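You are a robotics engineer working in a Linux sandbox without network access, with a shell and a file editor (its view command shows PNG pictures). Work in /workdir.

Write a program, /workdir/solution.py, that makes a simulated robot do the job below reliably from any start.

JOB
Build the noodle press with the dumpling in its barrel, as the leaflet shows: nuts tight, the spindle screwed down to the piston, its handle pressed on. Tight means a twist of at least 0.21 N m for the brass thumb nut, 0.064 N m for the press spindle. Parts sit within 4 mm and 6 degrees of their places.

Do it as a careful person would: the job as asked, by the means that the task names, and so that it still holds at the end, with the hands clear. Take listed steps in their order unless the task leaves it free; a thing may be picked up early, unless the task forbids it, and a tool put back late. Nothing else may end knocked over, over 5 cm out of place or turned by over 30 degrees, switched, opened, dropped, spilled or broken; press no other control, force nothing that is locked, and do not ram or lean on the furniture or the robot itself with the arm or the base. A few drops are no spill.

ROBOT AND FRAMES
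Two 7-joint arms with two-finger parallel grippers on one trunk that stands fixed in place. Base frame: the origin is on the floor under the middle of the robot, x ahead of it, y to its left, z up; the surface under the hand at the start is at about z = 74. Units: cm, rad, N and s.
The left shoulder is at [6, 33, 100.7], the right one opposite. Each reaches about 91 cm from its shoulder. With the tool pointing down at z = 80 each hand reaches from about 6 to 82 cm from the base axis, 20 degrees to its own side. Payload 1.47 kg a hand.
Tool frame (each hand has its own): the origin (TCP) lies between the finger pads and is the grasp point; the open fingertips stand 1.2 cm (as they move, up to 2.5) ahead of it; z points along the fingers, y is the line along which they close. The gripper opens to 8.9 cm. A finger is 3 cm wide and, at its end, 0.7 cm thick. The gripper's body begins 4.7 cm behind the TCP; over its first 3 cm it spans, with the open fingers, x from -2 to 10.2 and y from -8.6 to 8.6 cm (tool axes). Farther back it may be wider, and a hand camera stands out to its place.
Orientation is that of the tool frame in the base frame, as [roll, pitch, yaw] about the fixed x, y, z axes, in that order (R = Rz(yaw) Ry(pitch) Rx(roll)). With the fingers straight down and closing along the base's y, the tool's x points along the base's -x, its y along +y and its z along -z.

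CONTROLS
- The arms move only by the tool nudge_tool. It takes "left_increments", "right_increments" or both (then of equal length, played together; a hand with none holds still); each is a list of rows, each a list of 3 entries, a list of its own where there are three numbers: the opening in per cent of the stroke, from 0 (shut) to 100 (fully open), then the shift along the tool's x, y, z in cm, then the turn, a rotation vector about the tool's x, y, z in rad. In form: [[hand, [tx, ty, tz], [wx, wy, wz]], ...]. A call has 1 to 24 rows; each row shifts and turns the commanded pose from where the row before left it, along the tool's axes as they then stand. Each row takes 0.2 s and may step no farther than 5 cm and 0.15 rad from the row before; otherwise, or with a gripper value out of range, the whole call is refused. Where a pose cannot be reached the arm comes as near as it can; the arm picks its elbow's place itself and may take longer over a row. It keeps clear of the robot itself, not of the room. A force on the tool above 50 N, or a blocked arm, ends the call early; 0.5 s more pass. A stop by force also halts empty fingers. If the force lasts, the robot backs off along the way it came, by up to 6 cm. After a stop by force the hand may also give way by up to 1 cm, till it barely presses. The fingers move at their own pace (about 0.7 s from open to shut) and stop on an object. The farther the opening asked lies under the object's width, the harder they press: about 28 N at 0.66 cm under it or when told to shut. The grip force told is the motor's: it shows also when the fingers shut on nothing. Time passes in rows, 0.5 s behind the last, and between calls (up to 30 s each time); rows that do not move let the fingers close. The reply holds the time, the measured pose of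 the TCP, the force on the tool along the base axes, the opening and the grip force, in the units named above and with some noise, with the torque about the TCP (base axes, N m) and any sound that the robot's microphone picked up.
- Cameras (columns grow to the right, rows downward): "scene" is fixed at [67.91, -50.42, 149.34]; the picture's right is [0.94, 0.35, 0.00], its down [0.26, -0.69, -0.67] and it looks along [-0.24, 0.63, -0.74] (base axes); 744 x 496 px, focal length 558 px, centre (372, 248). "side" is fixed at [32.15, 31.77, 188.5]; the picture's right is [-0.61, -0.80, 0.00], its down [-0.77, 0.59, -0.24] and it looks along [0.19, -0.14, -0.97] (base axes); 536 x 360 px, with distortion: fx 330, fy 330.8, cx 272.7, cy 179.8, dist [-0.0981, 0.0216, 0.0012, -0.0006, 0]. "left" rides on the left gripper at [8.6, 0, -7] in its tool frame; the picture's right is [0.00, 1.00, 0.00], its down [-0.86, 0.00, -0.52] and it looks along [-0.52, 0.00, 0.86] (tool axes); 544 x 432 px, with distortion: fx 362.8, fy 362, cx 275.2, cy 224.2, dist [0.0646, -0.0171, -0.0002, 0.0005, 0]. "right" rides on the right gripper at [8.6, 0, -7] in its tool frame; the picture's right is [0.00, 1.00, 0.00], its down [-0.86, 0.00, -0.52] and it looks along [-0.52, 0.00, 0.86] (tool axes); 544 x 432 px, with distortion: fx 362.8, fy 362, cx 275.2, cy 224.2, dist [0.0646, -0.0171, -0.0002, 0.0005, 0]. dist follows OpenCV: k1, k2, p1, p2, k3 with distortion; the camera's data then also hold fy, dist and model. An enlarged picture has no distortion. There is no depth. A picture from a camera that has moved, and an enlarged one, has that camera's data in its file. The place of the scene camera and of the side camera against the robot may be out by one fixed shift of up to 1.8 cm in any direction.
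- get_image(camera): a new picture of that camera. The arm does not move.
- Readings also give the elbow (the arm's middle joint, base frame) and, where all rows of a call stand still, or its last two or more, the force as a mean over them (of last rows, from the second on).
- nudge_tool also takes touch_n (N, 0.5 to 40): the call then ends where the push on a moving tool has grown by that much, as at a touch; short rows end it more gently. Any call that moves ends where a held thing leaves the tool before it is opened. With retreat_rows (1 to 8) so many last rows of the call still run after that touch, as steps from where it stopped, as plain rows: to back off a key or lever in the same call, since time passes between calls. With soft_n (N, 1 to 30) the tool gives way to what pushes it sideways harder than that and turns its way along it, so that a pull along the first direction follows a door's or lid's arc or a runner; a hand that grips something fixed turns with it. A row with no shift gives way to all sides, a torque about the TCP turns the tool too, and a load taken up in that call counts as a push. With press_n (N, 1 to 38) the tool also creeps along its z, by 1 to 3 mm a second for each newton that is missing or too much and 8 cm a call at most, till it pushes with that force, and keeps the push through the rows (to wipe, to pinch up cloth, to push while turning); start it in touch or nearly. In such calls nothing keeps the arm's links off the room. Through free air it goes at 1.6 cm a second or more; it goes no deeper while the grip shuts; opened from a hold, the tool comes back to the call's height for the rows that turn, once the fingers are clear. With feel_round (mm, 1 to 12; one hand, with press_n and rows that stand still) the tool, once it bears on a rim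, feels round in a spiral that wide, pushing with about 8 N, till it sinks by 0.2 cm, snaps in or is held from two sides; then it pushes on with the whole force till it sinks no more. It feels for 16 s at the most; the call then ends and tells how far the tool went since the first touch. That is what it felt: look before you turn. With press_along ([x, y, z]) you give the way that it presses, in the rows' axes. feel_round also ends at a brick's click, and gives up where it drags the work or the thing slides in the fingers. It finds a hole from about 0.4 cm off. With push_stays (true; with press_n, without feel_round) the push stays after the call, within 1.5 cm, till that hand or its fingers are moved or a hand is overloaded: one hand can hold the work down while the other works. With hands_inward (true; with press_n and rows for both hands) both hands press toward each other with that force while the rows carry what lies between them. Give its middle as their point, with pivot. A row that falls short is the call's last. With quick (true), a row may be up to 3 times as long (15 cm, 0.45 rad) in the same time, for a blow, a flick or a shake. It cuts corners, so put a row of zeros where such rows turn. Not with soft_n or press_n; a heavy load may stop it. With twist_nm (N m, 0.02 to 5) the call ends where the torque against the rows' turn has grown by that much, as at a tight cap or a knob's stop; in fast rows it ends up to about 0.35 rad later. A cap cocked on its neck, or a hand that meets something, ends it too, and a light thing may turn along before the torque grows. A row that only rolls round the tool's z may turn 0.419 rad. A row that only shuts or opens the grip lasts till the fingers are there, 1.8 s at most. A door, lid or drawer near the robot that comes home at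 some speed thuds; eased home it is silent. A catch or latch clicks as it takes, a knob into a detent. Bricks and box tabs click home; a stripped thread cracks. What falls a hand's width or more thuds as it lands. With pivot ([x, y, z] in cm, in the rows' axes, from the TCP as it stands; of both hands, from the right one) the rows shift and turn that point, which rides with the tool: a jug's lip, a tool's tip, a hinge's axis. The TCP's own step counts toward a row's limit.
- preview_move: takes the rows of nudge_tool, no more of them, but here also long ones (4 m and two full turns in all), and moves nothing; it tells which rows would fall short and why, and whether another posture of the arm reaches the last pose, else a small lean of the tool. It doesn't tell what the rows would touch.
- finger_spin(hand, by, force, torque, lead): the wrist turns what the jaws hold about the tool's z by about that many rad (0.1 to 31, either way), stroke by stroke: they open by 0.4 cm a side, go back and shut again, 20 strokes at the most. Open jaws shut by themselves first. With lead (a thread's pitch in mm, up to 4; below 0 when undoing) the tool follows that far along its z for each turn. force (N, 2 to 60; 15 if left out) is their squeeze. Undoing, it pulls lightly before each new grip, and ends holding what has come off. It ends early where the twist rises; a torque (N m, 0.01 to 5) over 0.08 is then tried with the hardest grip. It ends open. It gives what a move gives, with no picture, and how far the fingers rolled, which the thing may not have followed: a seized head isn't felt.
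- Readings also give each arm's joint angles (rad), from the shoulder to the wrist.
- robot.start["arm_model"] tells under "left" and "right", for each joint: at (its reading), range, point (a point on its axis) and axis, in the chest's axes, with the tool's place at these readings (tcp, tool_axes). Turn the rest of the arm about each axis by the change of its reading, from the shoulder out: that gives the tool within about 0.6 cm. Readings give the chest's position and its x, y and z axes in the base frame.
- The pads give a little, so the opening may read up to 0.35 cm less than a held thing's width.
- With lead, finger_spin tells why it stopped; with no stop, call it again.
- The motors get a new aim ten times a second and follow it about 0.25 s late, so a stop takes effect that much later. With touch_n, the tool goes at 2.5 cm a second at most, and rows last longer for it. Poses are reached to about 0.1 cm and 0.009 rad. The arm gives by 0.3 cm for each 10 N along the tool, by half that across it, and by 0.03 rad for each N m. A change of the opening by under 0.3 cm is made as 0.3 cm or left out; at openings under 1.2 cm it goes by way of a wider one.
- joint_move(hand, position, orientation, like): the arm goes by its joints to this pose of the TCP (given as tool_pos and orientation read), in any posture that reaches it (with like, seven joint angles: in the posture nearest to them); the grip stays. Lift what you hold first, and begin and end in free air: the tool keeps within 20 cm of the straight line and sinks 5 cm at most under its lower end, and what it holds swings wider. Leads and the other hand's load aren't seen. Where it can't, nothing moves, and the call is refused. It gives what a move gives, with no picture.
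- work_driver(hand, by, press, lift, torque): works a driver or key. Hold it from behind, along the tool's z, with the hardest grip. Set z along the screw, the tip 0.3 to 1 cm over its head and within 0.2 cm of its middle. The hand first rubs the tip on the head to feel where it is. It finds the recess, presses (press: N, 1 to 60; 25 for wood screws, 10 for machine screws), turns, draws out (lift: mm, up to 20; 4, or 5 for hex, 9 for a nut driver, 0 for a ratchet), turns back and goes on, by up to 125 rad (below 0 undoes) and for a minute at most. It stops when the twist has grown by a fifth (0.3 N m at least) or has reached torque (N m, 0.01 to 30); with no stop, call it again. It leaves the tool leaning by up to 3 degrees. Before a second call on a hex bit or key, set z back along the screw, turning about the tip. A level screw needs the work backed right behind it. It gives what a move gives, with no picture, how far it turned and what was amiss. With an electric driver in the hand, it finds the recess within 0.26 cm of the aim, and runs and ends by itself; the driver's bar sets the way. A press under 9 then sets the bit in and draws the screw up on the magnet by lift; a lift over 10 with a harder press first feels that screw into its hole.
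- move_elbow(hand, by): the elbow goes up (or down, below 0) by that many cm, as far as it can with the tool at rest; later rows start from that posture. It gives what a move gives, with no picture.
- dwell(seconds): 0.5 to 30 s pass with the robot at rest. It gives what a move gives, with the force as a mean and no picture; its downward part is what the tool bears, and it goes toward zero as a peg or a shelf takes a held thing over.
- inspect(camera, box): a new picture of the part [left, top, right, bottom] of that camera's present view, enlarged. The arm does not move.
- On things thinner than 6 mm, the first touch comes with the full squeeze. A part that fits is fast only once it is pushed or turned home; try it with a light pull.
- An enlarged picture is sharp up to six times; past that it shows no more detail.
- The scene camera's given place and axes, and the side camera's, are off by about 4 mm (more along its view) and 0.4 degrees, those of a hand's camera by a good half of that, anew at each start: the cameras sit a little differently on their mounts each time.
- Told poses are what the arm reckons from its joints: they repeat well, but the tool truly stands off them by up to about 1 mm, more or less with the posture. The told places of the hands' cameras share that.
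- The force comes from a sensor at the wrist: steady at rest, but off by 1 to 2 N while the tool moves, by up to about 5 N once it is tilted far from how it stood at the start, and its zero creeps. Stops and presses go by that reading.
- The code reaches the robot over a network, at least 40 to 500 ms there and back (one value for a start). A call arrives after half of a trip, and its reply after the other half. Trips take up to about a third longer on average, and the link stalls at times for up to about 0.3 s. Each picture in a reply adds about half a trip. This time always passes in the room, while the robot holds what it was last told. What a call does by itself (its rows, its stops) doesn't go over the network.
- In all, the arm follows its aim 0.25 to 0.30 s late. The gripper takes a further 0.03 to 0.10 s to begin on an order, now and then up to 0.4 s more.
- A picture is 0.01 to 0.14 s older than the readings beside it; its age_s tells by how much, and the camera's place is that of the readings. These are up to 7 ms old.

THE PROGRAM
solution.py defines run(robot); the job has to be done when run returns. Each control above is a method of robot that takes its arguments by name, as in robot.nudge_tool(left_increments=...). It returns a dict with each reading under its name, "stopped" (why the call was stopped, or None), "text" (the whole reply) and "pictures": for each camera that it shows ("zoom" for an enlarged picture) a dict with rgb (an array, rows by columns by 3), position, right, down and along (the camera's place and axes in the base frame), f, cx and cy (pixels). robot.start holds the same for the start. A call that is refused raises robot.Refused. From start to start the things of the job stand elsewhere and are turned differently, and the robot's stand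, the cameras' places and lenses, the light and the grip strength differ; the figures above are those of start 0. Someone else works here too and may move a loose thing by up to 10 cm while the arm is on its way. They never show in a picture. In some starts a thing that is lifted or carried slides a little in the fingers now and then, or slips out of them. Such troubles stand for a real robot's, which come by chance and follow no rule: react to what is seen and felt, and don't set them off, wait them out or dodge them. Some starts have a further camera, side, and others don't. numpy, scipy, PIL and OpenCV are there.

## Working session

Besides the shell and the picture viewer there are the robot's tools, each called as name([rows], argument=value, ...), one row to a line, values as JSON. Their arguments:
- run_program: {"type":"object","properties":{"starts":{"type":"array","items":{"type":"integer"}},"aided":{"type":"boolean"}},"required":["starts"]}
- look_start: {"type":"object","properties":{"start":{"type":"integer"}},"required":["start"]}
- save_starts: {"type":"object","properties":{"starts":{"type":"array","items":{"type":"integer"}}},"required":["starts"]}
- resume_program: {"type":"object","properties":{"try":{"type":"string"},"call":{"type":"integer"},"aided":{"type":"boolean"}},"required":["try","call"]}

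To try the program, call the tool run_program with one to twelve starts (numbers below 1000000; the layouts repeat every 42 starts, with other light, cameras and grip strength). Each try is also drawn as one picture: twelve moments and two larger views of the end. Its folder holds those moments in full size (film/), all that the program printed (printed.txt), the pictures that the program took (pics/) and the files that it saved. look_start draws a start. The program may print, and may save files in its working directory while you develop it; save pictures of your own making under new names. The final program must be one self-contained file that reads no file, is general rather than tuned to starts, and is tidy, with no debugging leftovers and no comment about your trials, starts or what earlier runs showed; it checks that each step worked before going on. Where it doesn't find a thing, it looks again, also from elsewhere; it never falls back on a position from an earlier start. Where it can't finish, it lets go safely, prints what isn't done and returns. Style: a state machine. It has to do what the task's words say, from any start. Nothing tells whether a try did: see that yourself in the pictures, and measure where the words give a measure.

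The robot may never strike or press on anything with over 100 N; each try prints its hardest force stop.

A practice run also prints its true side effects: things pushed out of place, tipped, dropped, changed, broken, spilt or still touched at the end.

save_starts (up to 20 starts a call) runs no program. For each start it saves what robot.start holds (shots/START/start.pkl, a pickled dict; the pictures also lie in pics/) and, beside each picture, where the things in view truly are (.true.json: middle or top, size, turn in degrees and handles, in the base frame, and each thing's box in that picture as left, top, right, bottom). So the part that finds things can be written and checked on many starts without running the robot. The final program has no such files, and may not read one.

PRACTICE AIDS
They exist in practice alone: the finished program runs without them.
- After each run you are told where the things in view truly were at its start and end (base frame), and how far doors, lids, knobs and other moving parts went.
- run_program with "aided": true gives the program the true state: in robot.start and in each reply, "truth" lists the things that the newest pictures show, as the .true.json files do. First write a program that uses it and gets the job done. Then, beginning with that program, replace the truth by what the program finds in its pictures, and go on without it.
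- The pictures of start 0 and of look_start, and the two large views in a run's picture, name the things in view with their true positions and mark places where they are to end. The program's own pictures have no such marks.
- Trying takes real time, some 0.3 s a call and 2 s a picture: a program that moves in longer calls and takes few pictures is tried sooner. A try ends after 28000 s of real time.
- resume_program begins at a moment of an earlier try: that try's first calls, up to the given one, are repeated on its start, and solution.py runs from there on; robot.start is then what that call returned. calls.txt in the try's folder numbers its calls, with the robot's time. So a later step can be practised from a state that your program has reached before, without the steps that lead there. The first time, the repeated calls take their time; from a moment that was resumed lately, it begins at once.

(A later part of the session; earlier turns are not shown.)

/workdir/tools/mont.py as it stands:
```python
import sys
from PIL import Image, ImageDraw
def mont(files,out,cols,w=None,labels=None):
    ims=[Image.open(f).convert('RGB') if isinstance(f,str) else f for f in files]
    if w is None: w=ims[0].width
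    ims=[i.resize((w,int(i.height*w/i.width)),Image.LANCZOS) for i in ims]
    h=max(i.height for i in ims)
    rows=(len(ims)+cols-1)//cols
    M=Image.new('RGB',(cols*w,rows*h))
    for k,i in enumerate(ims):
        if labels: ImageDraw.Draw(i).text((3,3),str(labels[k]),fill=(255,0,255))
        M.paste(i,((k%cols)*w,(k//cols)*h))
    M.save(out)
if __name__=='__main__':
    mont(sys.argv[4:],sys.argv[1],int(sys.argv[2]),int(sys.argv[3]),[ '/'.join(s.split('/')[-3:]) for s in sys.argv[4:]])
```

View /workdir/v/a.png

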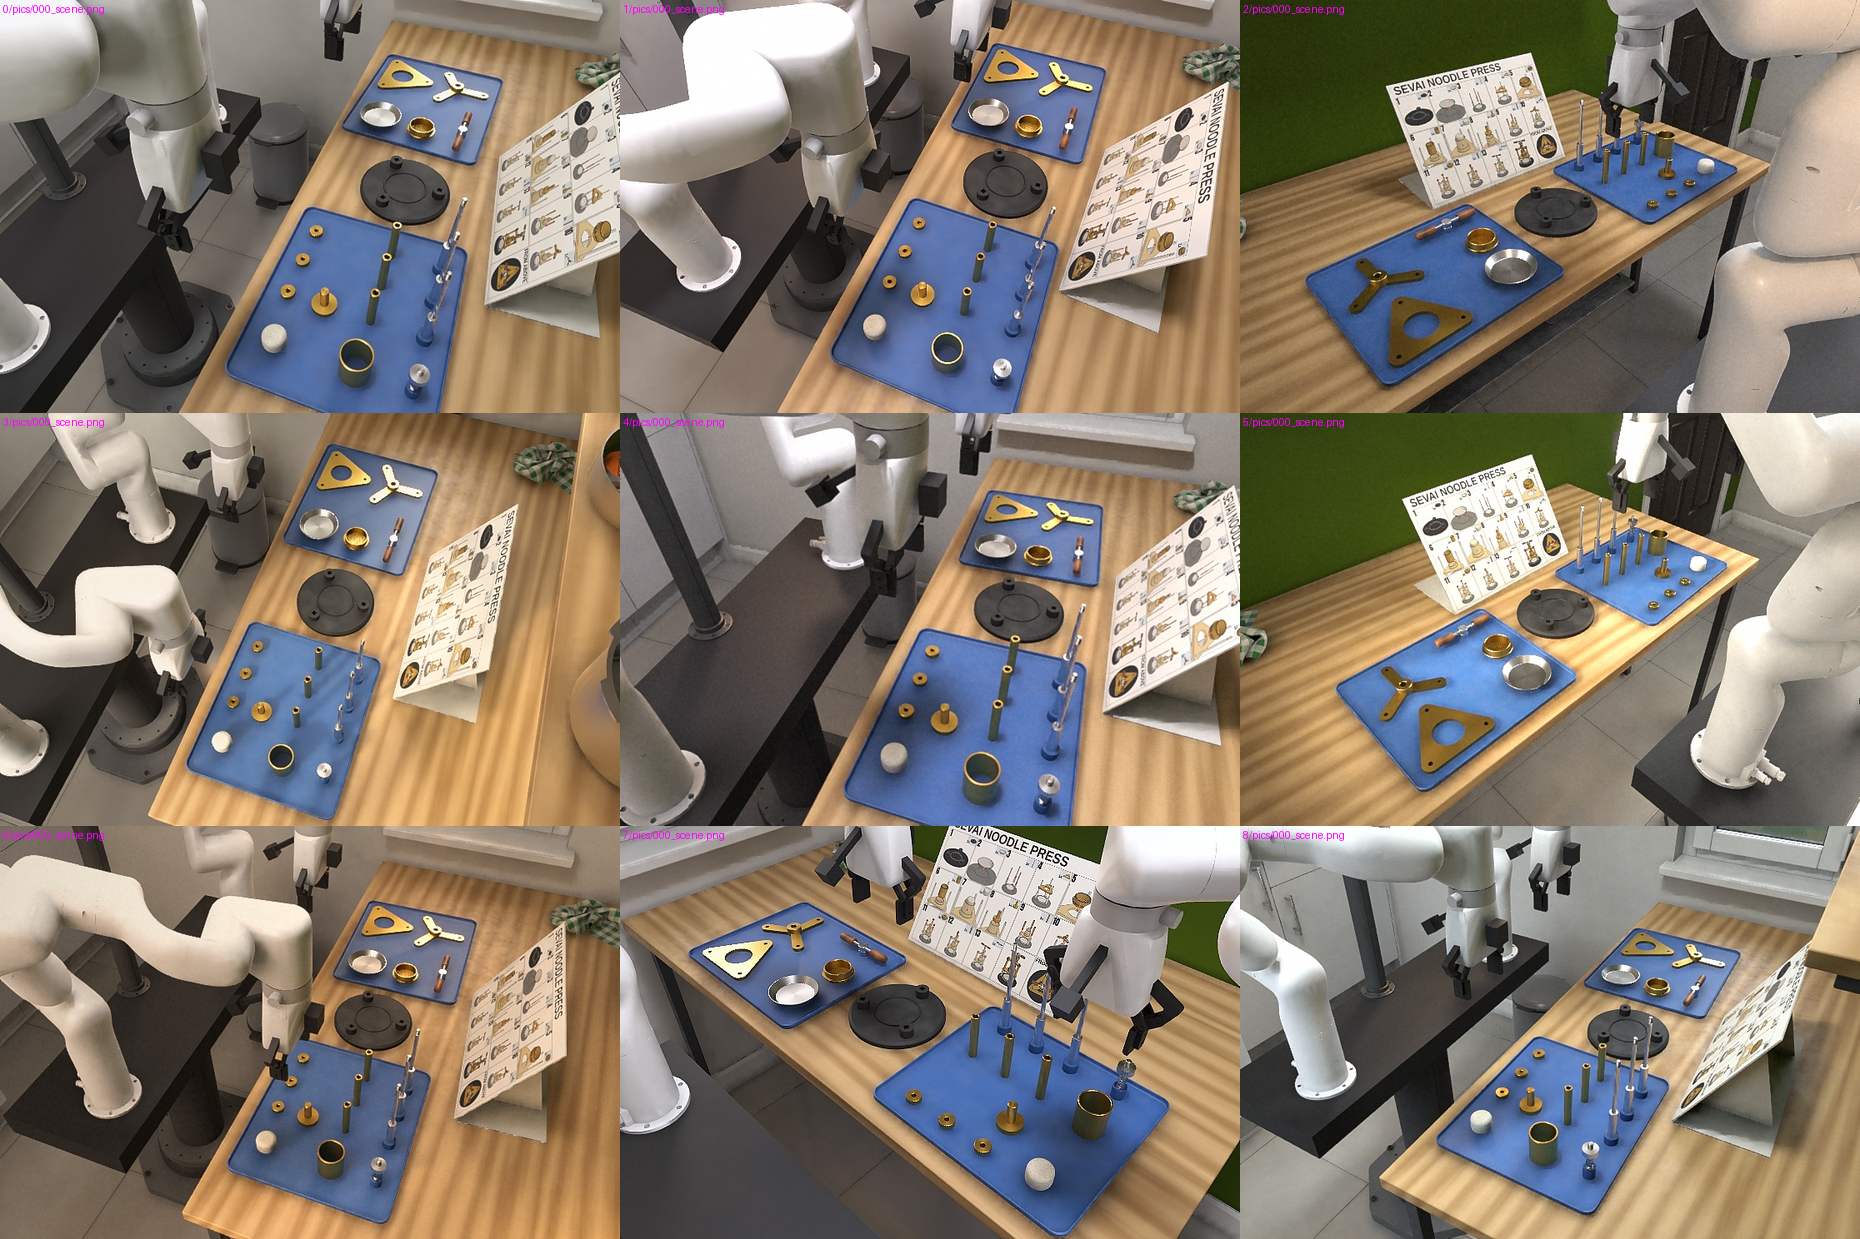

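```bash
cd /workdir; python3 - <<'E'
import json,glob,pickle
for s in range(42):
    d=pickle.load(open(f'shots/{s}/start.pkl','rb'))
    T={}
    for f in glob.glob(f'shots/{s}/pics/*.true.json'):
        for t in json.load(open(f))['things']:
            T.setdefault(t['name'],{})[tuple(t['centre'])]=t
    g=lambda n:[ (c[:2],t['yaw']) for c,t in sorted(T[n].items(),key=lambda a:a[0][1])]
    print(s,'foot',g('cast iron press foot'),'dish',g('catch dish'),'yoke',g('three-armed yoke'),'barrel',g('press barrel'),'leg',g('press leg')[0],T['cast iron press foot'].popitem()[1]['foot_top_z'], d['pictures']['scene']['position'].round(0), round(d['pictures']['left']['f']),d['pictures']['left']['rgb'].shape[:2], len(T))
E
cat > solution.py <<'E'
import numpy as np
from scipy.spatial.transform import Rotation as Rot
from PIL import Image
def run(robot):
    s=robot.start
    for cam in ('scene',):
        pass
    r=robot.get_image(camera='scene')
    print(r['text'])
    k=0
    for box in ([395,0,600,130],[395,60,600,200],[395,130,600,265],[230,20,420,150],[230,80,420,210]):
        pass
    # look with the left hand, tool tilted forward
    R=Rot.from_euler('xyz',s['left_orientation']).as_matrix()
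    print(R)
    print(robot.preview_move(left_increments=[[100,[0,0,-5],[0,0,0]]])['text'])
    print(robot.joint_move(hand='left',position=[55,25,108],orientation=[np.pi,0,np.pi])['text'])
    r=robot.get_image(camera='left')
    r=robot.nudge_tool(left_increments=[[100,[0,0,0],[0,-0.1,0]]]*3)
    print(r['text'])
    print(list(r['pictures']))
    r=robot.get_image(camera='left')
E
```

```text
0 foot [((61.2, 25.0), -90.0)] dish [((49.5, 48.2), -94.0)] yoke [((67.8, 67.3), -94.0)] barrel [((62.7, -18.0), -90.0)] leg ((72.2, -8.5), -90.0) [74.0, 77.2] [ 68. -50. 149.] 363 (432, 544) 11
1 foot [((56.2, 10.0), -90.0)] dish [((45.7, 30.0), -90.0)] yoke [((62.5, 50.5), -90.0)] barrel [((57.7, -33.0), -90.0)] leg ((67.2, -23.5), -90.0) [74.0, 77.2] [ 63. -57. 156.] 363 (432, 544) 11
2 foot [((61.2, 15.0), -90.0)] dish [((51.1, 36.1), -88.0)] yoke [((67.2, 57.2), -88.0)] barrel [((62.7, -28.0), -90.0)] leg ((72.2, -18.5), -90.0) [74.0, 77.2] [ -7.  78. 138.] 363 (432, 544) 11
3 foot [((61.2, 25.0), -90.0)] dish [((49.8, 46.4), -92.0)] yoke [((67.2, 66.3), -92.0)] barrel [((62.5, -18.1), -91.0)] leg ((72.1, -8.7), -91.0) [74.0, 77.2] [ 81. -47. 198.] 363 (432, 544) 11
4 foot [((51.2, 25.0), -90.0)] dish [((41.4, 46.1), -89.0)] yoke [((57.8, 66.9), -89.0)] barrel [((52.7, -18.0), -90.0)] leg ((62.2, -8.5), -90.0) [74.0, 77.2] [ 56. -54. 143.] 363 (432, 544) 11
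5 foot [((57.5, 25.5), -89.0)] dish [((45.6, 45.7), -89.0)] yoke [((62.1, 66.4), -89.0)] barrel [((57.8, -17.5), -88.0)] leg ((67.0, -7.7), -88.0) [74.0, 77.2] [ -6.  89. 146.] 363 (432, 544) 11
6 foot [((53.8, 10.1), -92.0)] dish [((46.0, 30.4), -89.0)] yoke [((62.4, 51.3), -89.0)] barrel [((57.7, -33.0), -90.0)] leg ((67.2, -23.5), -90.0) [74.0, 77.2] [ 75. -89. 176.] 363 (432, 544) 11
7 foot [((51.2, 20.0), -90.0)] dish [((40.7, 40.0), -90.0)] yoke [((57.5, 60.5), -90.0)] barrel [((52.7, -23.0), -90.0)] leg ((62.2, -13.5), -90.0) [74.0, 77.2] [ -7. -42. 145.] 363 (432, 544) 11
8 foot [((56.2, 15.0), -90.0)] dish [((44.2, 37.3), -89.0)] yoke [((60.7, 58.0), -89.0)] barrel [((57.7, -28.0), -90.0)] leg ((67.2, -18.5), -90.0) [74.0, 77.2] [ 93. -89. 157.] 363 (432, 544) 11
9 foot [((46.2, 20.0), -90.0)] dish [((35.7, 40.0), -90.0)] yoke [((52.5, 60.5), -90.0)] barrel [((47.7, -23.0), -90.0)] leg ((57.2, -13.5), -90.0) [74.0, 77.2] [ -8. -42. 149.] 363 (432, 544) 11
10 foot [((50.3, 25.1), -93.0)] dish [((41.3, 46.2), -89.0)] yoke [((57.7, 67.0), -89.0)] barrel [((52.7, -18.0), -90.0)] leg ((62.2, -8.5), -90.0) [74.0, 77.2] [-10.  91. 142.] 363 (432, 544) 11
11 foot [((55.0, 10.1), -88.0)] dish [((45.6, 30.6), -90.0)] yoke [((62.5, 51.0), -90.0)] barrel [((57.7, -33.0), -90.0)] leg ((67.2, -23.5), -90.0) [74.0, 77.2] [ 80. -63. 143.] 363 (432, 544) 11
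12 foot [((51.2, 15.0), -90.0)] dish [((40.2, 37.7), -91.0)] yoke [((57.5, 57.8), -91.0)] barrel [((52.7, -28.0), -90.0)] leg ((62.2, -18.5), -90.0) [74.0, 77.2] [ 72. -79. 175.] 363 (432, 544) 11
13 foot [((55.5, 24.9), -87.0)] dish [((44.7, 46.6), -92.0)] yoke [((62.4, 66.4), -92.0)] barrel [((57.7, -18.0), -90.0)] leg ((67.2, -8.5), -90.0) [74.0, 77.2] [ 90. -41. 197.] 363 (432, 544) 11
14 foot [((56.2, 15.0), -90.0)] dish [((45.7, 35.0), -90.0)] yoke [((62.5, 55.5), -90.0)] barrel [((57.7, -28.0), -90.0)] leg ((67.2, -18.5), -90.0) [74.0, 77.2] [ 68. -54. 154.] 363 (432, 544) 11
15 foot [((61.2, 15.1), -89.0)] dish [((50.6, 36.9), -90.0)] yoke [((67.3, 57.5), -90.0)] barrel [((62.7, -28.0), -90.0)] leg ((72.2, -18.5), -90.0) [74.0, 77.2] [ 50. -82. 180.] 363 (432, 544) 11
16 foot [((59.1, 20.2), -91.0)] dish [((50.7, 40.0), -90.0)] yoke [((67.5, 60.5), -90.0)] barrel [((62.7, -23.0), -90.0)] leg ((72.2, -13.5), -90.0) [74.0, 77.2] [ 50. -58. 144.] 363 (432, 544) 11
17 foot [((55.6, 10.1), -87.0)] dish [((44.7, 31.8), -93.0)] yoke [((62.6, 51.4), -93.0)] barrel [((57.7, -33.0), -90.0)] leg ((67.2, -23.5), -90.0) [74.0, 77.2] [ 81. -67. 142.] 363 (432, 544) 11
18 foot [((61.2, 20.0), -90.0)] dish [((49.9, 39.3), -90.0)] yoke [((66.8, 59.8), -90.0)] barrel [((62.7, -23.0), -90.0)] leg ((72.2, -13.5), -90.0) [74.0, 77.2] [  3. -42. 145.] 363 (432, 544) 11
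19 foot [((45.4, 24.6), -90.0)] dish [((35.7, 45.0), -90.0)] yoke [((52.5, 65.5), -90.0)] barrel [((47.7, -18.0), -90.0)] leg ((57.2, -8.5), -90.0) [74.0, 77.2] [  2. -22. 166.] 363 (432, 544) 11
20 foot [((48.7, 20.3), -88.0)] dish [((40.7, 40.0), -90.0)] yoke [((57.5, 60.5), -90.0)] barrel [((52.7, -23.0), -90.0)] leg ((62.2, -13.5), -90.0) [74.0, 77.2] [-11.  83. 146.] 363 (432, 544) 11
21 foot [((51.2, 15.0), -90.0)] dish [((41.3, 34.8), -89.0)] yoke [((57.8, 55.5), -89.0)] barrel [((52.7, -28.0), -90.0)] leg ((62.2, -18.5), -90.0) [74.0, 77.2] [ 75. -46. 158.] 363 (432, 544) 11
22 foot [((56.2, 15.0), -90.0)] dish [((45.5, 36.4), -90.0)] yoke [((62.1, 57.0), -90.0)] barrel [((57.7, -28.0), -90.0)] leg ((67.2, -18.5), -90.0) [74.0, 77.2] [ 92. -77. 174.] 363 (432, 544) 11
23 foot [((61.3, 15.2), -91.0)] dish [((51.5, 35.0), -88.0)] yoke [((67.4, 56.1), -88.0)] barrel [((63.2, -28.3), -87.0)] leg ((72.2, -18.3), -87.0) [74.0, 77.2] [ -1.  82. 144.] 363 (432, 544) 11
24 foot [((60.4, 20.5), -90.0)] dish [((50.5, 40.8), -89.0)] yoke [((66.8, 61.6), -89.0)] barrel [((62.7, -23.0), -90.0)] leg ((72.2, -13.5), -90.0) [74.0, 77.2] [ 59. -62. 142.] 363 (432, 544) 11
25 foot [((66.2, 10.0), -90.0)] dish [((56.3, 32.2), -88.0)] yoke [((72.4, 53.3), -88.0)] barrel [((67.7, -33.0), -90.0)] leg ((77.2, -23.5), -90.0) [74.0, 77.2] [ 92. -34. 171.] 363 (432, 544) 11
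26 foot [((51.2, 25.0), -90.0)] dish [((40.0, 46.4), -90.0)] yoke [((56.9, 66.8), -90.0)] barrel [((52.7, -18.0), -90.0)] leg ((62.2, -8.5), -90.0) [74.0, 77.2] [ -4. -33. 154.] 363 (432, 544) 11
27 foot [((61.2, 15.0), -90.0)] dish [((50.5, 35.6), -88.0)] yoke [((66.7, 56.6), -88.0)] barrel [((62.7, -28.0), -90.0)] leg ((72.2, -18.5), -90.0) [74.0, 77.2] [ 70. -63. 194.] 363 (432, 544) 11
28 foot [((46.2, 15.0), -90.0)] dish [((36.0, 34.5), -90.0)] yoke [((52.7, 55.1), -90.0)] barrel [((47.7, -28.0), -90.0)] leg ((57.2, -18.5), -90.0) [74.0, 77.2] [ 81. -57. 195.] 363 (432, 544) 11
29 foot [((56.2, 10.0), -90.0)] dish [((45.4, 30.2), -90.0)] yoke [((62.1, 50.8), -90.0)] barrel [((57.7, -33.0), -90.0)] leg ((67.2, -23.5), -90.0) [74.0, 77.2] [ 56. -53. 166.] 363 (432, 544) 11
30 foot [((47.4, 25.4), -91.0)] dish [((36.0, 46.3), -86.0)] yoke [((51.5, 67.8), -86.0)] barrel [((47.7, -18.0), -90.0)] leg ((57.2, -8.5), -90.0) [74.0, 77.2] [-12. -38. 144.] 363 (432, 544) 11
31 foot [((51.1, 10.0), -87.0)] dish [((41.0, 30.4), -87.0)] yoke [((56.8, 51.7), -87.0)] barrel [((52.7, -33.0), -90.0)] leg ((62.2, -23.5), -90.0) [74.0, 77.2] [  67. -110.  208.] 363 (432, 544) 11
32 foot [((51.2, 30.0), -90.0)] dish [((39.8, 49.5), -90.0)] yoke [((56.6, 70.1), -90.0)] barrel [((52.7, -13.0), -90.0)] leg ((62.2, -3.5), -90.0) [74.0, 77.2] [  9. -18. 170.] 363 (432, 544) 11
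33 foot [((46.2, 10.0), -90.0)] dish [((35.6, 29.9), -88.0)] yoke [((51.7, 50.9), -88.0)] barrel [((47.7, -33.0), -90.0)] leg ((57.2, -23.5), -90.0) [74.0, 77.2] [ 86. -93. 156.] 363 (432, 544) 11
34 foot [((66.2, 10.0), -90.0)] dish [((54.7, 32.1), -89.0)] yoke [((71.1, 53.0), -89.0)] barrel [((67.7, -33.0), -90.0)] leg ((77.2, -23.5), -90.0) [74.0, 77.2] [ 42. -72. 147.] 363 (432, 544) 11
35 foot [((45.8, 24.5), -89.0)] dish [((34.2, 45.9), -92.0)] yoke [((51.5, 65.9), -92.0)] barrel [((47.7, -18.0), -90.0)] leg ((57.2, -8.5), -90.0) [74.0, 77.2] [-16. -18. 157.] 363 (432, 544) 11
36 foot [((49.6, 15.2), -90.0)] dish [((40.9, 36.2), -87.0)] yoke [((56.7, 57.5), -87.0)] barrel [((52.7, -28.0), -90.0)] leg ((62.2, -18.5), -90.0) [74.0, 77.2] [-10.  81. 139.] 363 (432, 544) 11
37 foot [((56.2, 30.0), -90.0)] dish [((45.7, 50.0), -90.0)] yoke [((62.5, 70.5), -90.0)] barrel [((57.5, -12.7), -90.0)] leg ((66.9, -3.1), -90.0) [74.0, 77.2] [ 45. -42. 154.] 363 (432, 544) 11
38 foot [((61.2, 25.0), -90.0)] dish [((49.2, 46.6), -90.0)] yoke [((65.9, 67.2), -90.0)] barrel [((62.5, -18.2), -88.0)] leg ((71.7, -8.5), -88.0) [74.0, 77.2] [ 11. -26. 165.] 363 (432, 544) 11
39 foot [((61.2, 15.0), -90.0)] dish [((49.4, 35.9), -93.0)] yoke [((67.3, 55.4), -93.0)] barrel [((62.7, -28.0), -90.0)] leg ((72.2, -18.5), -90.0) [74.0, 77.2] [ 60. -47. 164.] 363 (432, 544) 11
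40 foot [((46.2, 15.0), -90.0)] dish [((35.7, 35.0), -90.0)] yoke [((52.5, 55.5), -90.0)] barrel [((47.7, -28.0), -90.0)] leg ((57.2, -18.5), -90.0) [74.0, 77.2] [ 75. -36. 162.] 363 (432, 544) 11
41 foot [((56.2, 25.0), -90.0)] dish [((44.8, 47.1), -90.0)] yoke [((61.6, 67.7), -90.0)] barrel [((57.7, -18.0), -90.0)] leg ((67.2, -8.5), -90.0) [74.0, 77.2] [ -4. -37. 143.] 363 (432, 544) 11
```

run_program(starts=[0], aided=true)

```text
start 0: the program ran to its end; ended at 4 s after 6 calls; force stops 0; side effects: none; picture: runs/004_start0/film.png
truly, at the start (base frame, cm): cast iron press foot middle [61.2, 25.0, 75.6], turned -90.0 degrees; catch dish middle [49.5, 48.2, 75.2], turned -94.0 degrees; three-cornered plate middle [52.4, 68.5, 74.8], turned -94.0 degrees; three-armed yoke middle [67.8, 67.3, 75.4], turned -94.0 degrees; press leg middle [72.2, 6.5, 84.4], turned -90.0 degrees; brass sleeve middle [62.7, 6.5, 79.1], turned -90.0 degrees; press leg middle [72.2, -1.0, 84.4], turned -90.0 degrees; brass sleeve middle [62.7, -1.0, 79.1], turned -90.0 degrees; press leg middle [72.2, -8.5, 84.4], turned -90.0 degrees; brass sleeve middle [62.7, -8.5, 79.1], turned -90.0 degrees; holed die cup middle [60.4, 46.3, 75.6], turned -94.0 degrees; press barrel middle [62.7, -18.0, 77.5], turned -90.0 degrees; rice dumpling middle [48.7, -18.0, 76.1], turned -90.0 degrees; press piston middle [54.2, -8.5, 77.0], turned -90.0 degrees; brass thumb nut middle [47.2, 6.5, 75.1], turned -90.0 degrees; brass thumb nut middle [47.2, -1.0, 75.1], turned -90.0 degrees
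truly, at the end (base frame, cm): cast iron press foot middle [61.2, 25.0, 75.6], turned -90.0 degrees; catch dish middle [49.5, 48.2, 75.2], turned -94.0 degrees; three-cornered plate middle [52.4, 68.5, 74.8], turned -94.0 degrees; three-armed yoke middle [67.8, 67.3, 75.4], turned -94.0 degrees; press leg middle [72.2, 6.5, 84.4], turned -90.0 degrees; brass sleeve middle [62.7, 6.5, 79.1], turned -90.0 degrees; press leg middle [72.2, -1.0, 84.4], turned -90.0 degrees; brass sleeve middle [62.7, -1.0, 79.1], turned -90.0 degrees; press leg middle [72.2, -8.5, 84.4], turned -90.0 degrees; brass sleeve middle [62.7, -8.5, 79.1], turned -90.0 degrees; holed die cup middle [60.4, 46.3, 75.6], turned -94.0 degrees; press barrel middle [62.7, -18.0, 77.5], turned -90.0 degrees; rice dumpling middle [48.7, -18.0, 76.1], turned -90.0 degrees; press piston middle [54.2, -8.5, 77.0], turned -90.0 degrees; brass thumb nut middle [47.2, 6.5, 75.1], turned -90.0 degrees; brass thumb nut middle [47.2, -1.0, 75.1], turned -90.0 degrees
taken
[[-9.99999824e-01 -5.92653451e-04 -3.51238236e-07]
 [-5.92653555e-04  9.99999649e-01  5.92653451e-04]
 [ 2.64697796e-23  5.92653555e-04 -9.99999824e-01]]
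every row is in reach
clock: 2.2
left_tool_pos: [55.01, 25.01, 107.98]
left_orientation: [-3.138, 0.0, 3.138]
left_ft_force: [0.3, -0.1, 0.0]
left_ft_torque: [0.0, 0.06, 0.0]
left_width: 8.89
left_gripper_force: 0.0
left_joint angles: [2.051, -0.286, -1.702, 1.635, -0.281, 1.473, -2.772]
left_elbow: [14.7, 38.48, 128.58]
right_tool_pos: [41.91, -19.66, 107.22]
right_orientation: [-3.142, 0.0, 3.141]
right_ft_force: [0.2, -0.2, 0.2]
right_ft_torque: [0.03, 0.02, -0.01]
right_width: 8.89
right_gripper_force: 0.0
right_joint angles: [1.414, -0.531, -0.812, 2.051, -0.379, 1.48, -2.429]
right_elbow: [7.9, -45.21, 127.81]
chest position: [0.0, 0.02, 100.71]
chest axes: [[1.0, -0.0001, 0.0], [0.0001, 1.0, 0.0], [0.0, 0.0, 1.0]]
clock: 3.6
left_tool_pos: [54.98, 25.02, 107.95]
left_orientation: [3.141, 0.298, -3.138]
left_ft_force: [0.3, -0.1, -0.1]
left_ft_torque: [0.0, 0.05, 0.02]
left_width: 8.89
left_gripper_force: 0.0
left_joint angles: [1.442, -0.414, -1.058, 1.972, -0.517, 1.133, -2.601]
left_elbow: [9.3, 42.89, 128.61]
right_tool_pos: [41.91, -19.66, 107.22]
right_orientation: [-3.142, 0.0, 3.141]
right_ft_force: [0.5, -0.2, 0.0]
right_ft_torque: [0.03, 0.08, 0.0]
right_width: 8.89
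right_gripper_force: 0.2
right_joint angles: [1.414, -0.531, -0.813, 2.051, -0.379, 1.48, -2.431]
right_elbow: [7.9, -45.09, 127.8]
left joints allow a turn about the tool's z of: [0.698, -5.934]
chest position: [-0.01, 0.02, 100.71]
chest axes: [[1.0, 0.0, 0.0001], [0.0, 1.0, 0.0], [-0.0001, 0.0, 1.0]]
[]
```

```bash
cd /workdir; ls -R runs/004_start0; cat runs/004_start0/calls.txt
```

```text
runs/004_start0:
calls.txt
film
film.png
pics
printed.txt
solution.py

runs/004_start0/film:
00_0s.png
01_0s.png
02_0s.png
03_0s.png
04_0s.png
05_0s.png
06_0s.png
07_0s.png
08_0s.png
09_4s.png
10_4s.png
11_4s.png

runs/004_start0/pics:
000_left.json
000_left.png
000_right.json
000_right.png
000_scene.json
000_scene.png
000_side.json
000_side.png
001_scene.json
001_scene.png
004_left.json
004_left.png
006_left.json
006_left.png
1 0.1 s get_image
2 0.3 s preview_move
3 2.2 s joint_move
4 2.3 s get_image
5 3.6 s nudge_tool
6 3.7 s get_image
```

View /workdir/runs/004_start0/film.png

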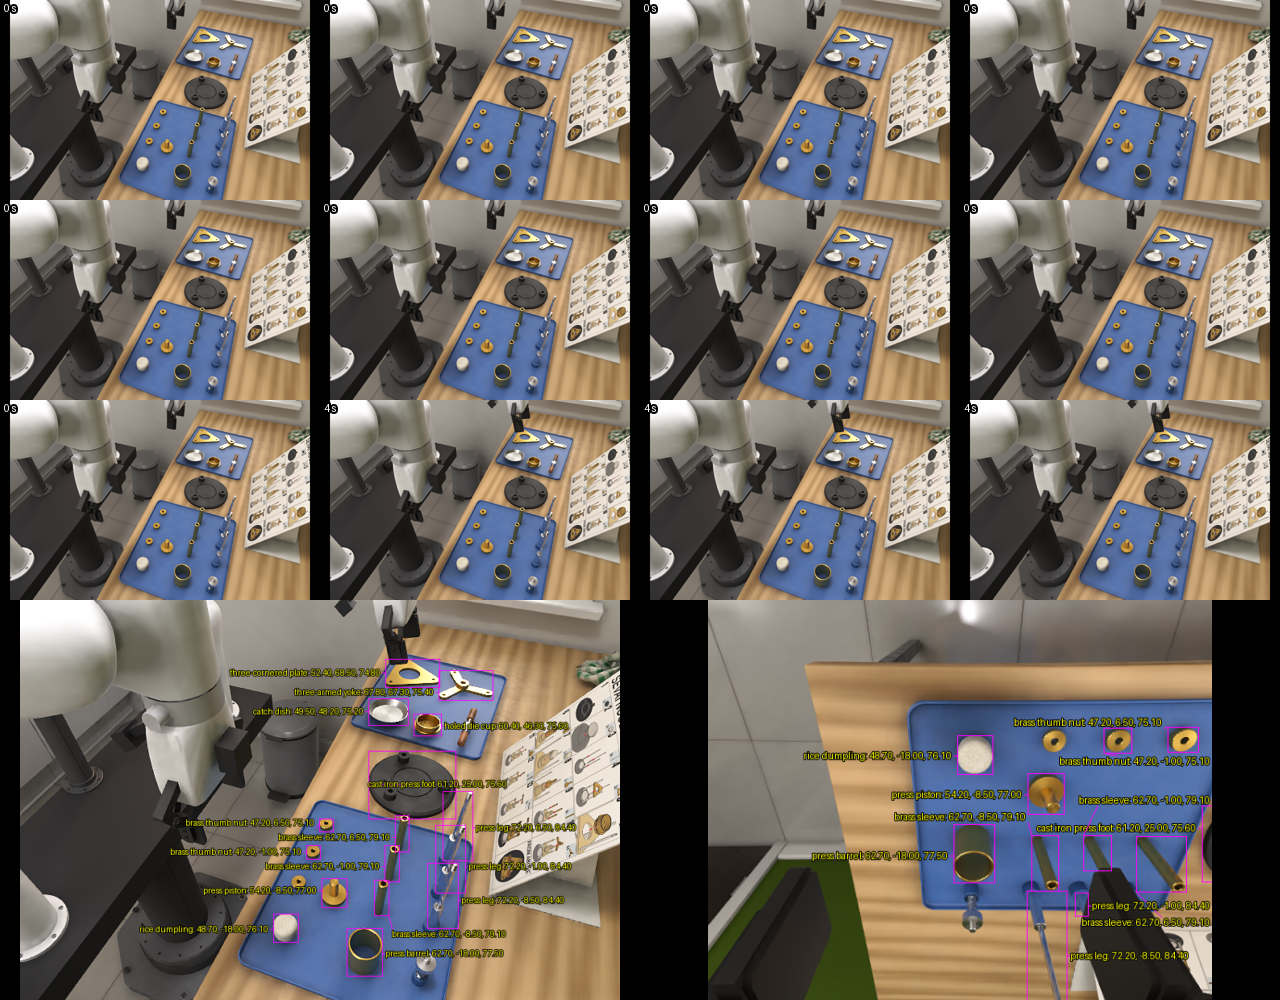

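View /workdir/runs/004_start0/pics/006_left.png

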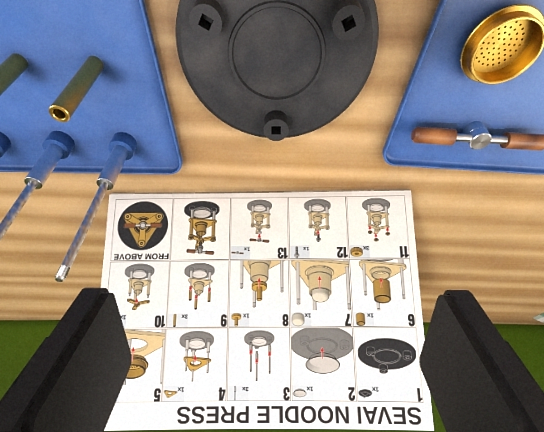

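```bash
cd /workdir; cat > solution.py <<'E'
import numpy as np
from scipy.spatial.transform import Rotation as Rot
from PIL import Image
def run(robot):
    robot.joint_move(hand='left',position=[59,25,106],orientation=[np.pi,0,np.pi])
    r=robot.nudge_tool(left_increments=[[100,[0,0,0],[0,-0.125,0]]]*4)
    r=robot.get_image(camera='left')
    Image.fromarray(r['pictures']['left']['rgb']).save('full.png')
    for j,(t,b) in enumerate([(70,180),(150,260),(230,340)]):
        for i,(l,rr) in enumerate([(50,210),(190,350),(330,490)]):
            r=robot.inspect(camera='left',box=[l,t,rr,b])
            p=r['pictures']['zoom']
            print({a:(b.shape if a=='rgb' else b) for a,b in p.items()})
    print(r['text'])
E
```

```text
(no output)
```

run_program(starts=[0], aided=true)

```text
start 0: the program ran to its end; ended at 6 s after 12 calls; force stops 0; side effects: none; picture: runs/005_start0/film.png
truly, at the start (base frame, cm): cast iron press foot middle [61.2, 25.0, 75.6], turned -90.0 degrees; catch dish middle [49.5, 48.2, 75.2], turned -94.0 degrees; three-cornered plate middle [52.4, 68.5, 74.8], turned -94.0 degrees; three-armed yoke middle [67.8, 67.3, 75.4], turned -94.0 degrees; press leg middle [72.2, 6.5, 84.4], turned -90.0 degrees; brass sleeve middle [62.7, 6.5, 79.1], turned -90.0 degrees; press leg middle [72.2, -1.0, 84.4], turned -90.0 degrees; brass sleeve middle [62.7, -1.0, 79.1], turned -90.0 degrees; press leg middle [72.2, -8.5, 84.4], turned -90.0 degrees; brass sleeve middle [62.7, -8.5, 79.1], turned -90.0 degrees; holed die cup middle [60.4, 46.3, 75.6], turned -94.0 degrees; press barrel middle [62.7, -18.0, 77.5], turned -90.0 degrees; rice dumpling middle [48.7, -18.0, 76.1], turned -90.0 degrees; press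 piston middle [54.2, -8.5, 77.0], turned -90.0 degrees; brass thumb nut middle [47.2, 6.5, 75.1], turned -90.0 degrees; brass thumb nut middle [47.2, -1.0, 75.1], turned -90.0 degrees
truly, at the end (base frame, cm): cast iron press foot middle [61.2, 25.0, 75.6], turned -90.0 degrees; catch dish middle [49.5, 48.2, 75.2], turned -94.0 degrees; three-cornered plate middle [52.4, 68.5, 74.8], turned -94.0 degrees; three-armed yoke middle [67.8, 67.3, 75.4], turned -94.0 degrees; press leg middle [72.2, 6.5, 84.4], turned -90.0 degrees; brass sleeve middle [62.7, 6.5, 79.1], turned -90.0 degrees; press leg middle [72.2, -1.0, 84.4], turned -90.0 degrees; brass sleeve middle [62.7, -1.0, 79.1], turned -90.0 degrees; press leg middle [72.2, -8.5, 84.4], turned -90.0 degrees; brass sleeve middle [62.7, -8.5, 79.1], turned -90.0 degrees; holed die cup middle [60.4, 46.3, 75.6], turned -94.0 degrees; press barrel middle [62.7, -18.0, 77.5], turned -90.0 degrees; rice dumpling middle [48.7, -18.0, 76.1], turned -90.0 degrees; press piston middle [54.2, -8.5, 77.0], turned -90.0 degrees; brass thumb nut middle [47.2, 6.5, 75.1], turned -90.0 degrees; brass thumb nut middle [47.2, -1.0, 75.1], turned -90.0 degrees
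{'position': array([ 48.03,  24.9 , 108.06]), 'right': array([-0.0011,  1.    ,  0.0024]), 'down': array([ 0.5054, -0.0015,  0.8629]), 'along': array([ 0.8629,  0.0021, -0.5054]), 'f': 1264.9, 'cx': 768.5, 'cy': 558.9, 'age_s': 0.017, 'rgb': (435, 544, 3)}
{'position': array([ 48.03,  24.9 , 108.06]), 'right': array([-0.0012,  1.    ,  0.0024]), 'down': array([ 0.5056, -0.0014,  0.8628]), 'along': array([ 0.8628,  0.0022, -0.5056]), 'f': 1237.9, 'cx': 289.6, 'cy': 553.6, 'age_s': 0.034, 'rgb': (435, 544, 3)}
{'position': array([ 48.04,  24.9 , 108.07]), 'right': array([-0.0013,  1.    ,  0.0024]), 'down': array([ 0.5057, -0.0013,  0.8627]), 'along': array([ 0.8627,  0.0023, -0.5057]), 'f': 1263.5, 'cx': -188.4, 'cy': 558.9, 'age_s': 0.038, 'rgb': (435, 544, 3)}
{'position': array([ 48.04,  24.9 , 108.07]), 'right': array([-0.0014,  1.    ,  0.0024]), 'down': array([ 0.5057, -0.0013,  0.8627]), 'along': array([ 0.8627,  0.0024, -0.5057]), 'f': 1267.5, 'cx': 770.7, 'cy': 284.4, 'age_s': 0.031, 'rgb': (435, 544, 3)}
{'position': array([ 48.04,  24.9 , 108.07]), 'right': array([-0.0014,  1.    ,  0.0024]), 'down': array([ 0.5057, -0.0013,  0.8627]), 'along': array([ 0.8627,  0.0024, -0.5057]), 'f': 1237.9, 'cx': 289.6, 'cy': 282.8, 'age_s': 0.025, 'rgb': (435, 544, 3)}
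{'position': array([ 48.04,  24.9 , 108.07]), 'right': array([-0.0014,  1.    ,  0.0023]), 'down': array([ 0.5058, -0.0013,  0.8627]), 'along': array([ 0.8627,  0.0024, -0.5058]), 'f': 1266.2, 'cx': -190.5, 'cy': 284.3, 'age_s': 0.028, 'rgb': (435, 544, 3)}
{'position': array([ 48.04,  24.9 , 108.07]), 'right': array([-0.0014,  1.    ,  0.0023]), 'down': array([ 0.5058, -0.0013,  0.8627]), 'along': array([ 0.8627,  0.0024, -0.5058]), 'f': 1266.2, 'cx': 769.9, 'cy': 6.5, 'age_s': 0.022, 'rgb': (435, 544, 3)}
{'position': array([ 48.04,  24.9 , 108.07]), 'right': array([-0.0014,  1.    ,  0.0023]), 'down': array([ 0.5058, -0.0013,  0.8627]), 'along': array([ 0.8627,  0.0024, -0.5058]), 'f': 1237.9, 'cx': 289.6, 'cy': 10.8, 'age_s': 0.026, 'rgb': (435, 544, 3)}
{'position': array([ 48.04,  24.9 , 108.07]), 'right': array([-0.0014,  1.    ,  0.0023]), 'down': array([ 0.5058, -0.0012,  0.8627]), 'along': array([ 0.8627,  0.0024, -0.5058]), 'f': 1264.9, 'cx': -189.7, 'cy': 6.7, 'age_s': 0.029, 'rgb': (435, 544, 3)}
3.49 times; it has an f, cx and cy of its own
```

```bash
cd /workdir; ls runs/005_start0 runs/005_start0/pics; python3 - <<'E'
import glob,sys
sys.path.insert(0,'tools')
from mont import *
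fs=sorted(glob.glob('runs/005_start0/pics/*zoom*.png'))
ims=[Image.open(f).rotate(180) for f in fs][::-1]
mont(ims,'v/a.png',3,640)
E
```

```text
runs/005_start0:
calls.txt
film
film.png
full.png
pics
printed.txt
solution.py

runs/005_start0/pics:
000_left.json
000_left.png
000_right.json
000_right.png
000_scene.json
000_scene.png
000_side.json
000_side.png
003_left.json
003_left.png
004_zoom.json
004_zoom.png
005_zoom.json
005_zoom.png
007_zoom.json
007_zoom.png
008_zoom.json
008_zoom.png
009_zoom.json
009_zoom.png
010_zoom.json
010_zoom.png
011_zoom.json
011_zoom.png
012_zoom.json
012_zoom.png
013_zoom.json
013_zoom.png
```

View /workdir/v/a.png

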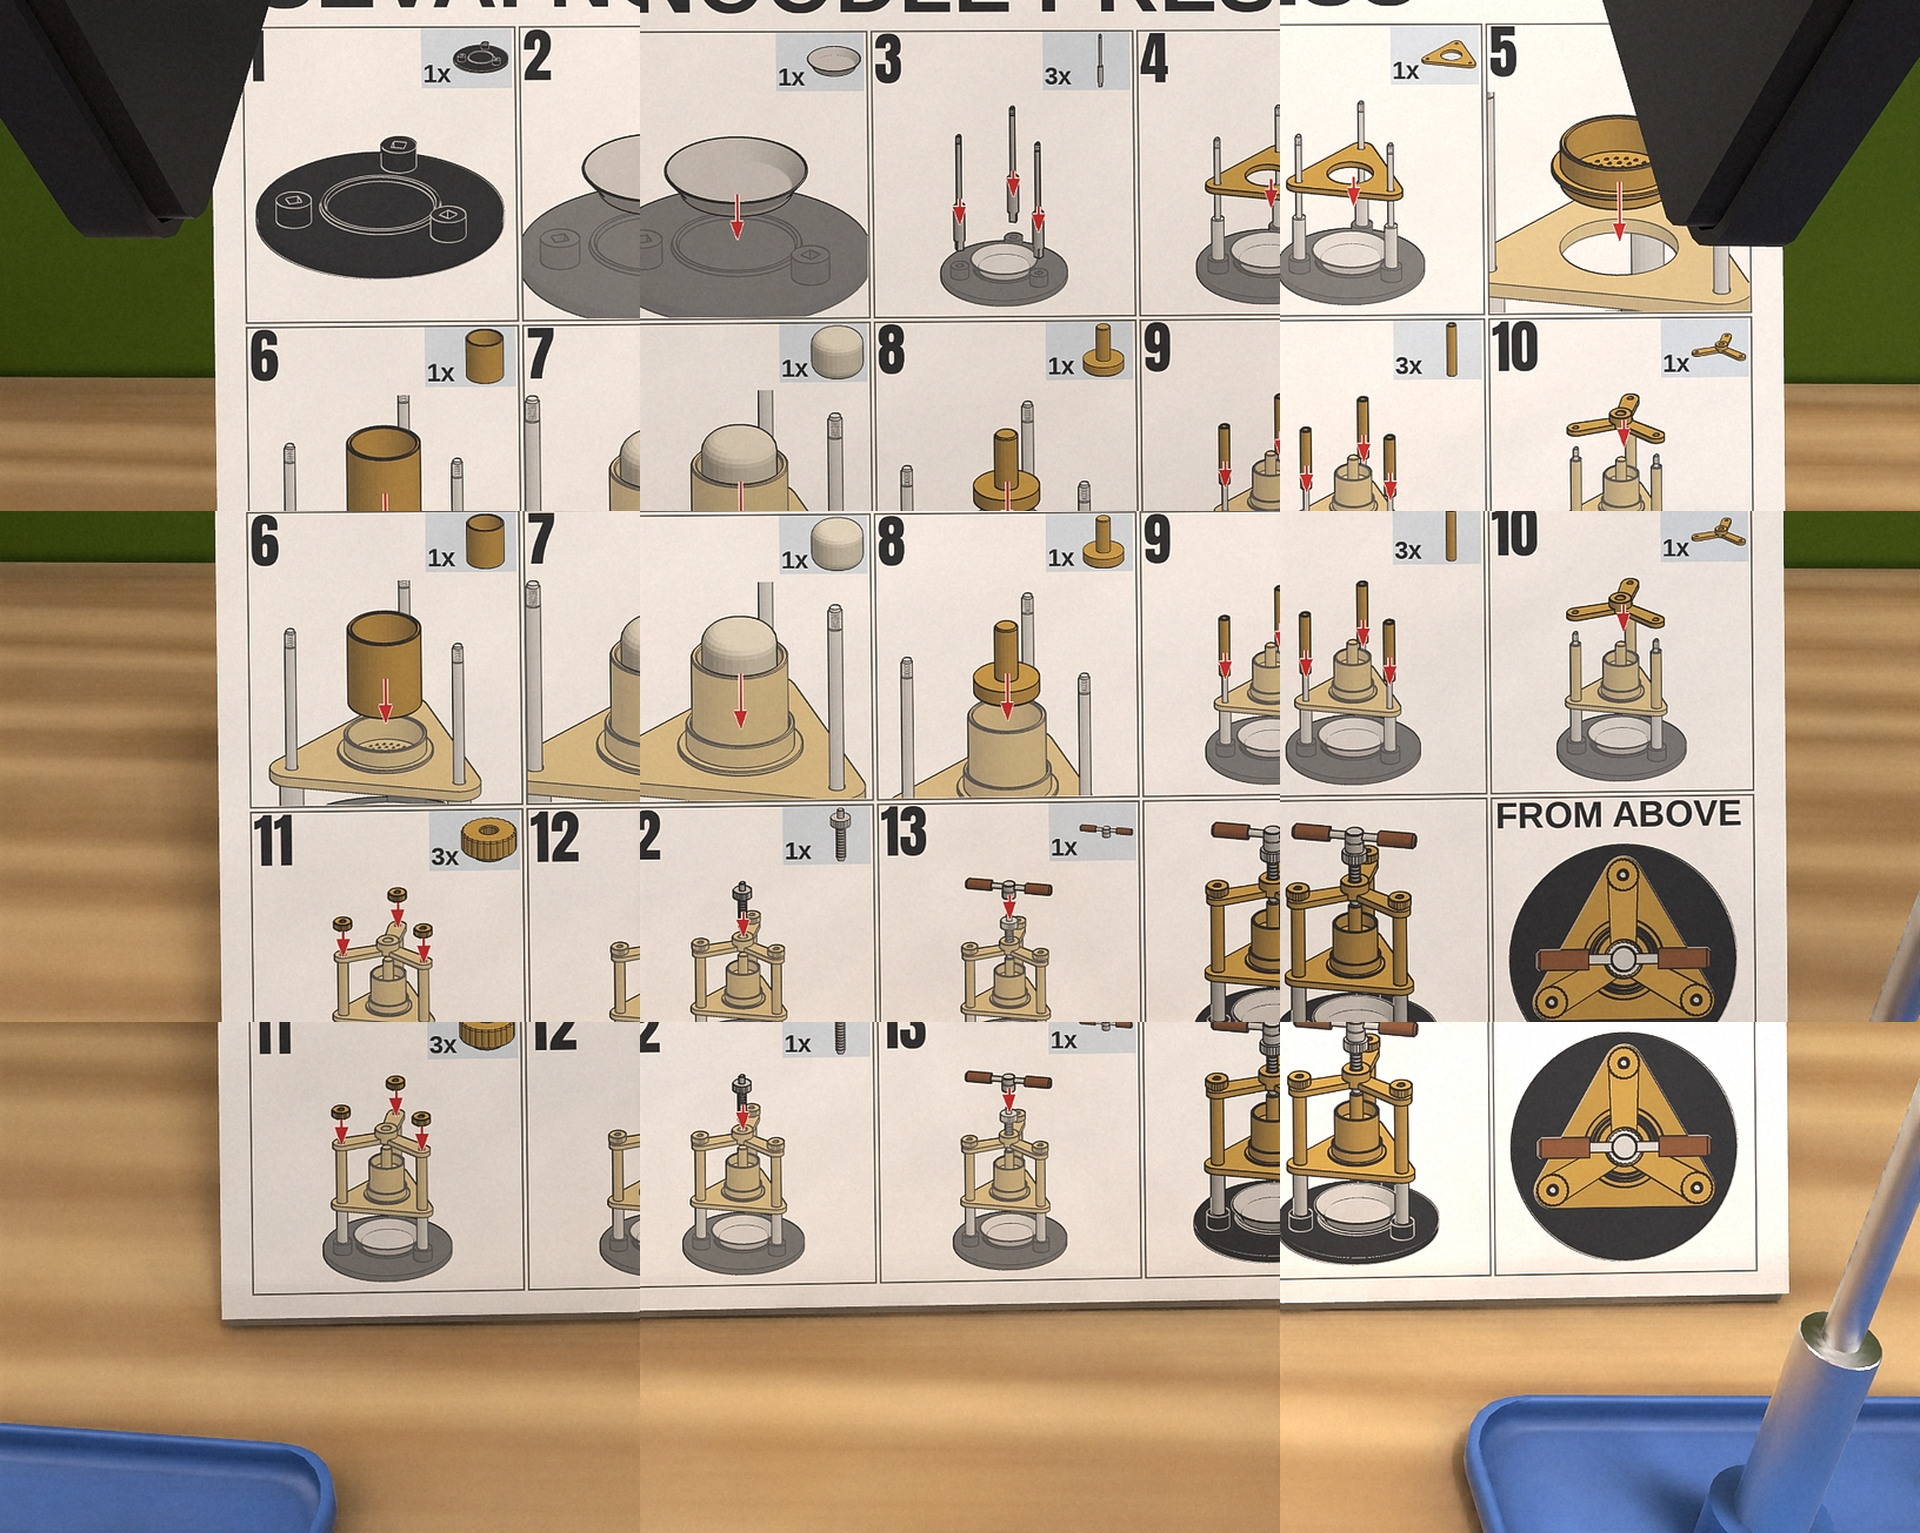

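```bash
cd /workdir; mkdir -p dev; cat > dev/base0.py <<'E'
import math, time
import numpy as np
import cv2
from scipy.spatial.transform import Rotation as Rot

def unit(v):
    v=np.asarray(v,float); return v/np.linalg.norm(v)
def rz(a): return Rot.from_rotvec([0,0,a]).as_matrix()
def tool_axes(heading, tilt=0.0):
    """heading: direction (rad) in which the hand camera looks; tilt: fingers lean that way."""
    down=np.array([[-1.,0,0],[0,1,0],[0,0,-1]])
    return rz(heading)@Rot.from_rotvec([0,-tilt,0]).as_matrix()@down

class Arm:
    def __init__(s,robot,hand):
        s.robot=robot; s.hand=hand; s.open=100; s.take(robot.start)
    def take(s,r):
        s.r=r
        s.p=np.array(r[s.hand+'_tool_pos']); s.R=Rot.from_euler('xyz',r[s.hand+'_orientation']).as_matrix()
        s.q=np.array(r[s.hand+'_joint angles']); s.f=np.array(r[s.hand+'_ft_force']); s.w=r[s.hand+'_width']
        return r
    def rows(s,p,R,step=4.0,turn=0.14):
        rv=Rot.from_matrix(s.R.T@R).as_rotvec(); d=np.asarray(p)-s.p
        n=max(1,int(math.ceil(max(np.linalg.norm(d)/step,np.linalg.norm(rv)/turn))))
        out=[];Rc=s.R
        for i in range(n):
            out.append([s.open,(Rc.T@d/n).tolist(),(rv/n).tolist()]); Rc=Rc@Rot.from_rotvec(rv/n).as_matrix()
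        return out
    def nudge(s,rows,**k):
        return s.take(s.robot.nudge_tool(**{s.hand+'_increments':rows},**k))
    def go(s,p=None,R=None,step=4.0,**k):
        p=s.p.copy() if p is None else np.array(p,float); R=s.R.copy() if R is None else R
        rows=s.rows(p,R,step)
        for i in range(0,len(rows),24):
            r=s.nudge(rows[i:i+24],**k)
            if r['stopped']: print('stopped',r['stopped']); break
        print(s.hand,'go',p.round(2),'err',(s.p-p).round(2),Rot.from_matrix(R.T@s.R).as_rotvec().round(4),'q',s.q,'f',s.f)
        return r
    def aim(s,target,heading,dist,tilt=0.0,**k):
        R=tool_axes(heading,tilt)
        cam=np.array(target)-R@np.array([-0.516,0,0.856])*dist
        return s.go(cam-R@np.array([8.6,0,-7]),R,**k)
E
cat > dev/t1.py <<'E'
def run(robot):
    L=Arm(robot,'left'); Rr=Arm(robot,'right')
    def zoom(a,half=50,c=(275,224)):
        a.take(robot.inspect(camera=a.hand,box=[c[0]-half*1.26,c[1]-half,c[0]+half*1.26,c[1]+half])) if False else robot.inspect(camera=a.hand,box=[int(c[0]-half*1.26),c[1]-half,int(c[0]+half*1.26),c[1]+half])
    L.aim([61.2,25,75.5],0,30); zoom(L,130)
    L.aim([57.4,18.5,77.2],0,24); zoom(L,36)
    L.aim([49.5,48.2,75.2],0,26); zoom(L,85)
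    L.aim([60.4,46.3,75.6],0,26); zoom(L,60)
    L.aim([52.4,68.5,74.8],0,26); zoom(L,120)
    L.aim([67.8,67.3,75.4],0,26); zoom(L,120)
    L.aim([69,45,75.4],0,26); zoom(L,100)
    Rr.aim([47.2,-8.5,75.1],0,26); zoom(Rr,36)
    Rr.aim([48.7,-18,76.1],0,26); zoom(Rr,45)
    Rr.aim([54.2,-8.5,77],0,26); zoom(Rr,55)
    Rr.aim([62.7,-18,77.5],0,26); zoom(Rr,65)
    Rr.aim([62.7,-8.5,83.9],0,24); zoom(Rr,36)
    Rr.aim([72.2,-18,80],0,28); zoom(Rr,70)
    Rr.aim([72.2,-8.5,94],0,24,0.3); zoom(Rr,36)
    Rr.aim([72.2,-18,80],0,32,0.7); zoom(Rr,70)
    Rr.aim([72.2,-8.5,84],0,36,0.7); zoom(Rr,120)
E
cat dev/base0.py dev/t1.py > solution.py
```

```text
(no output)
```

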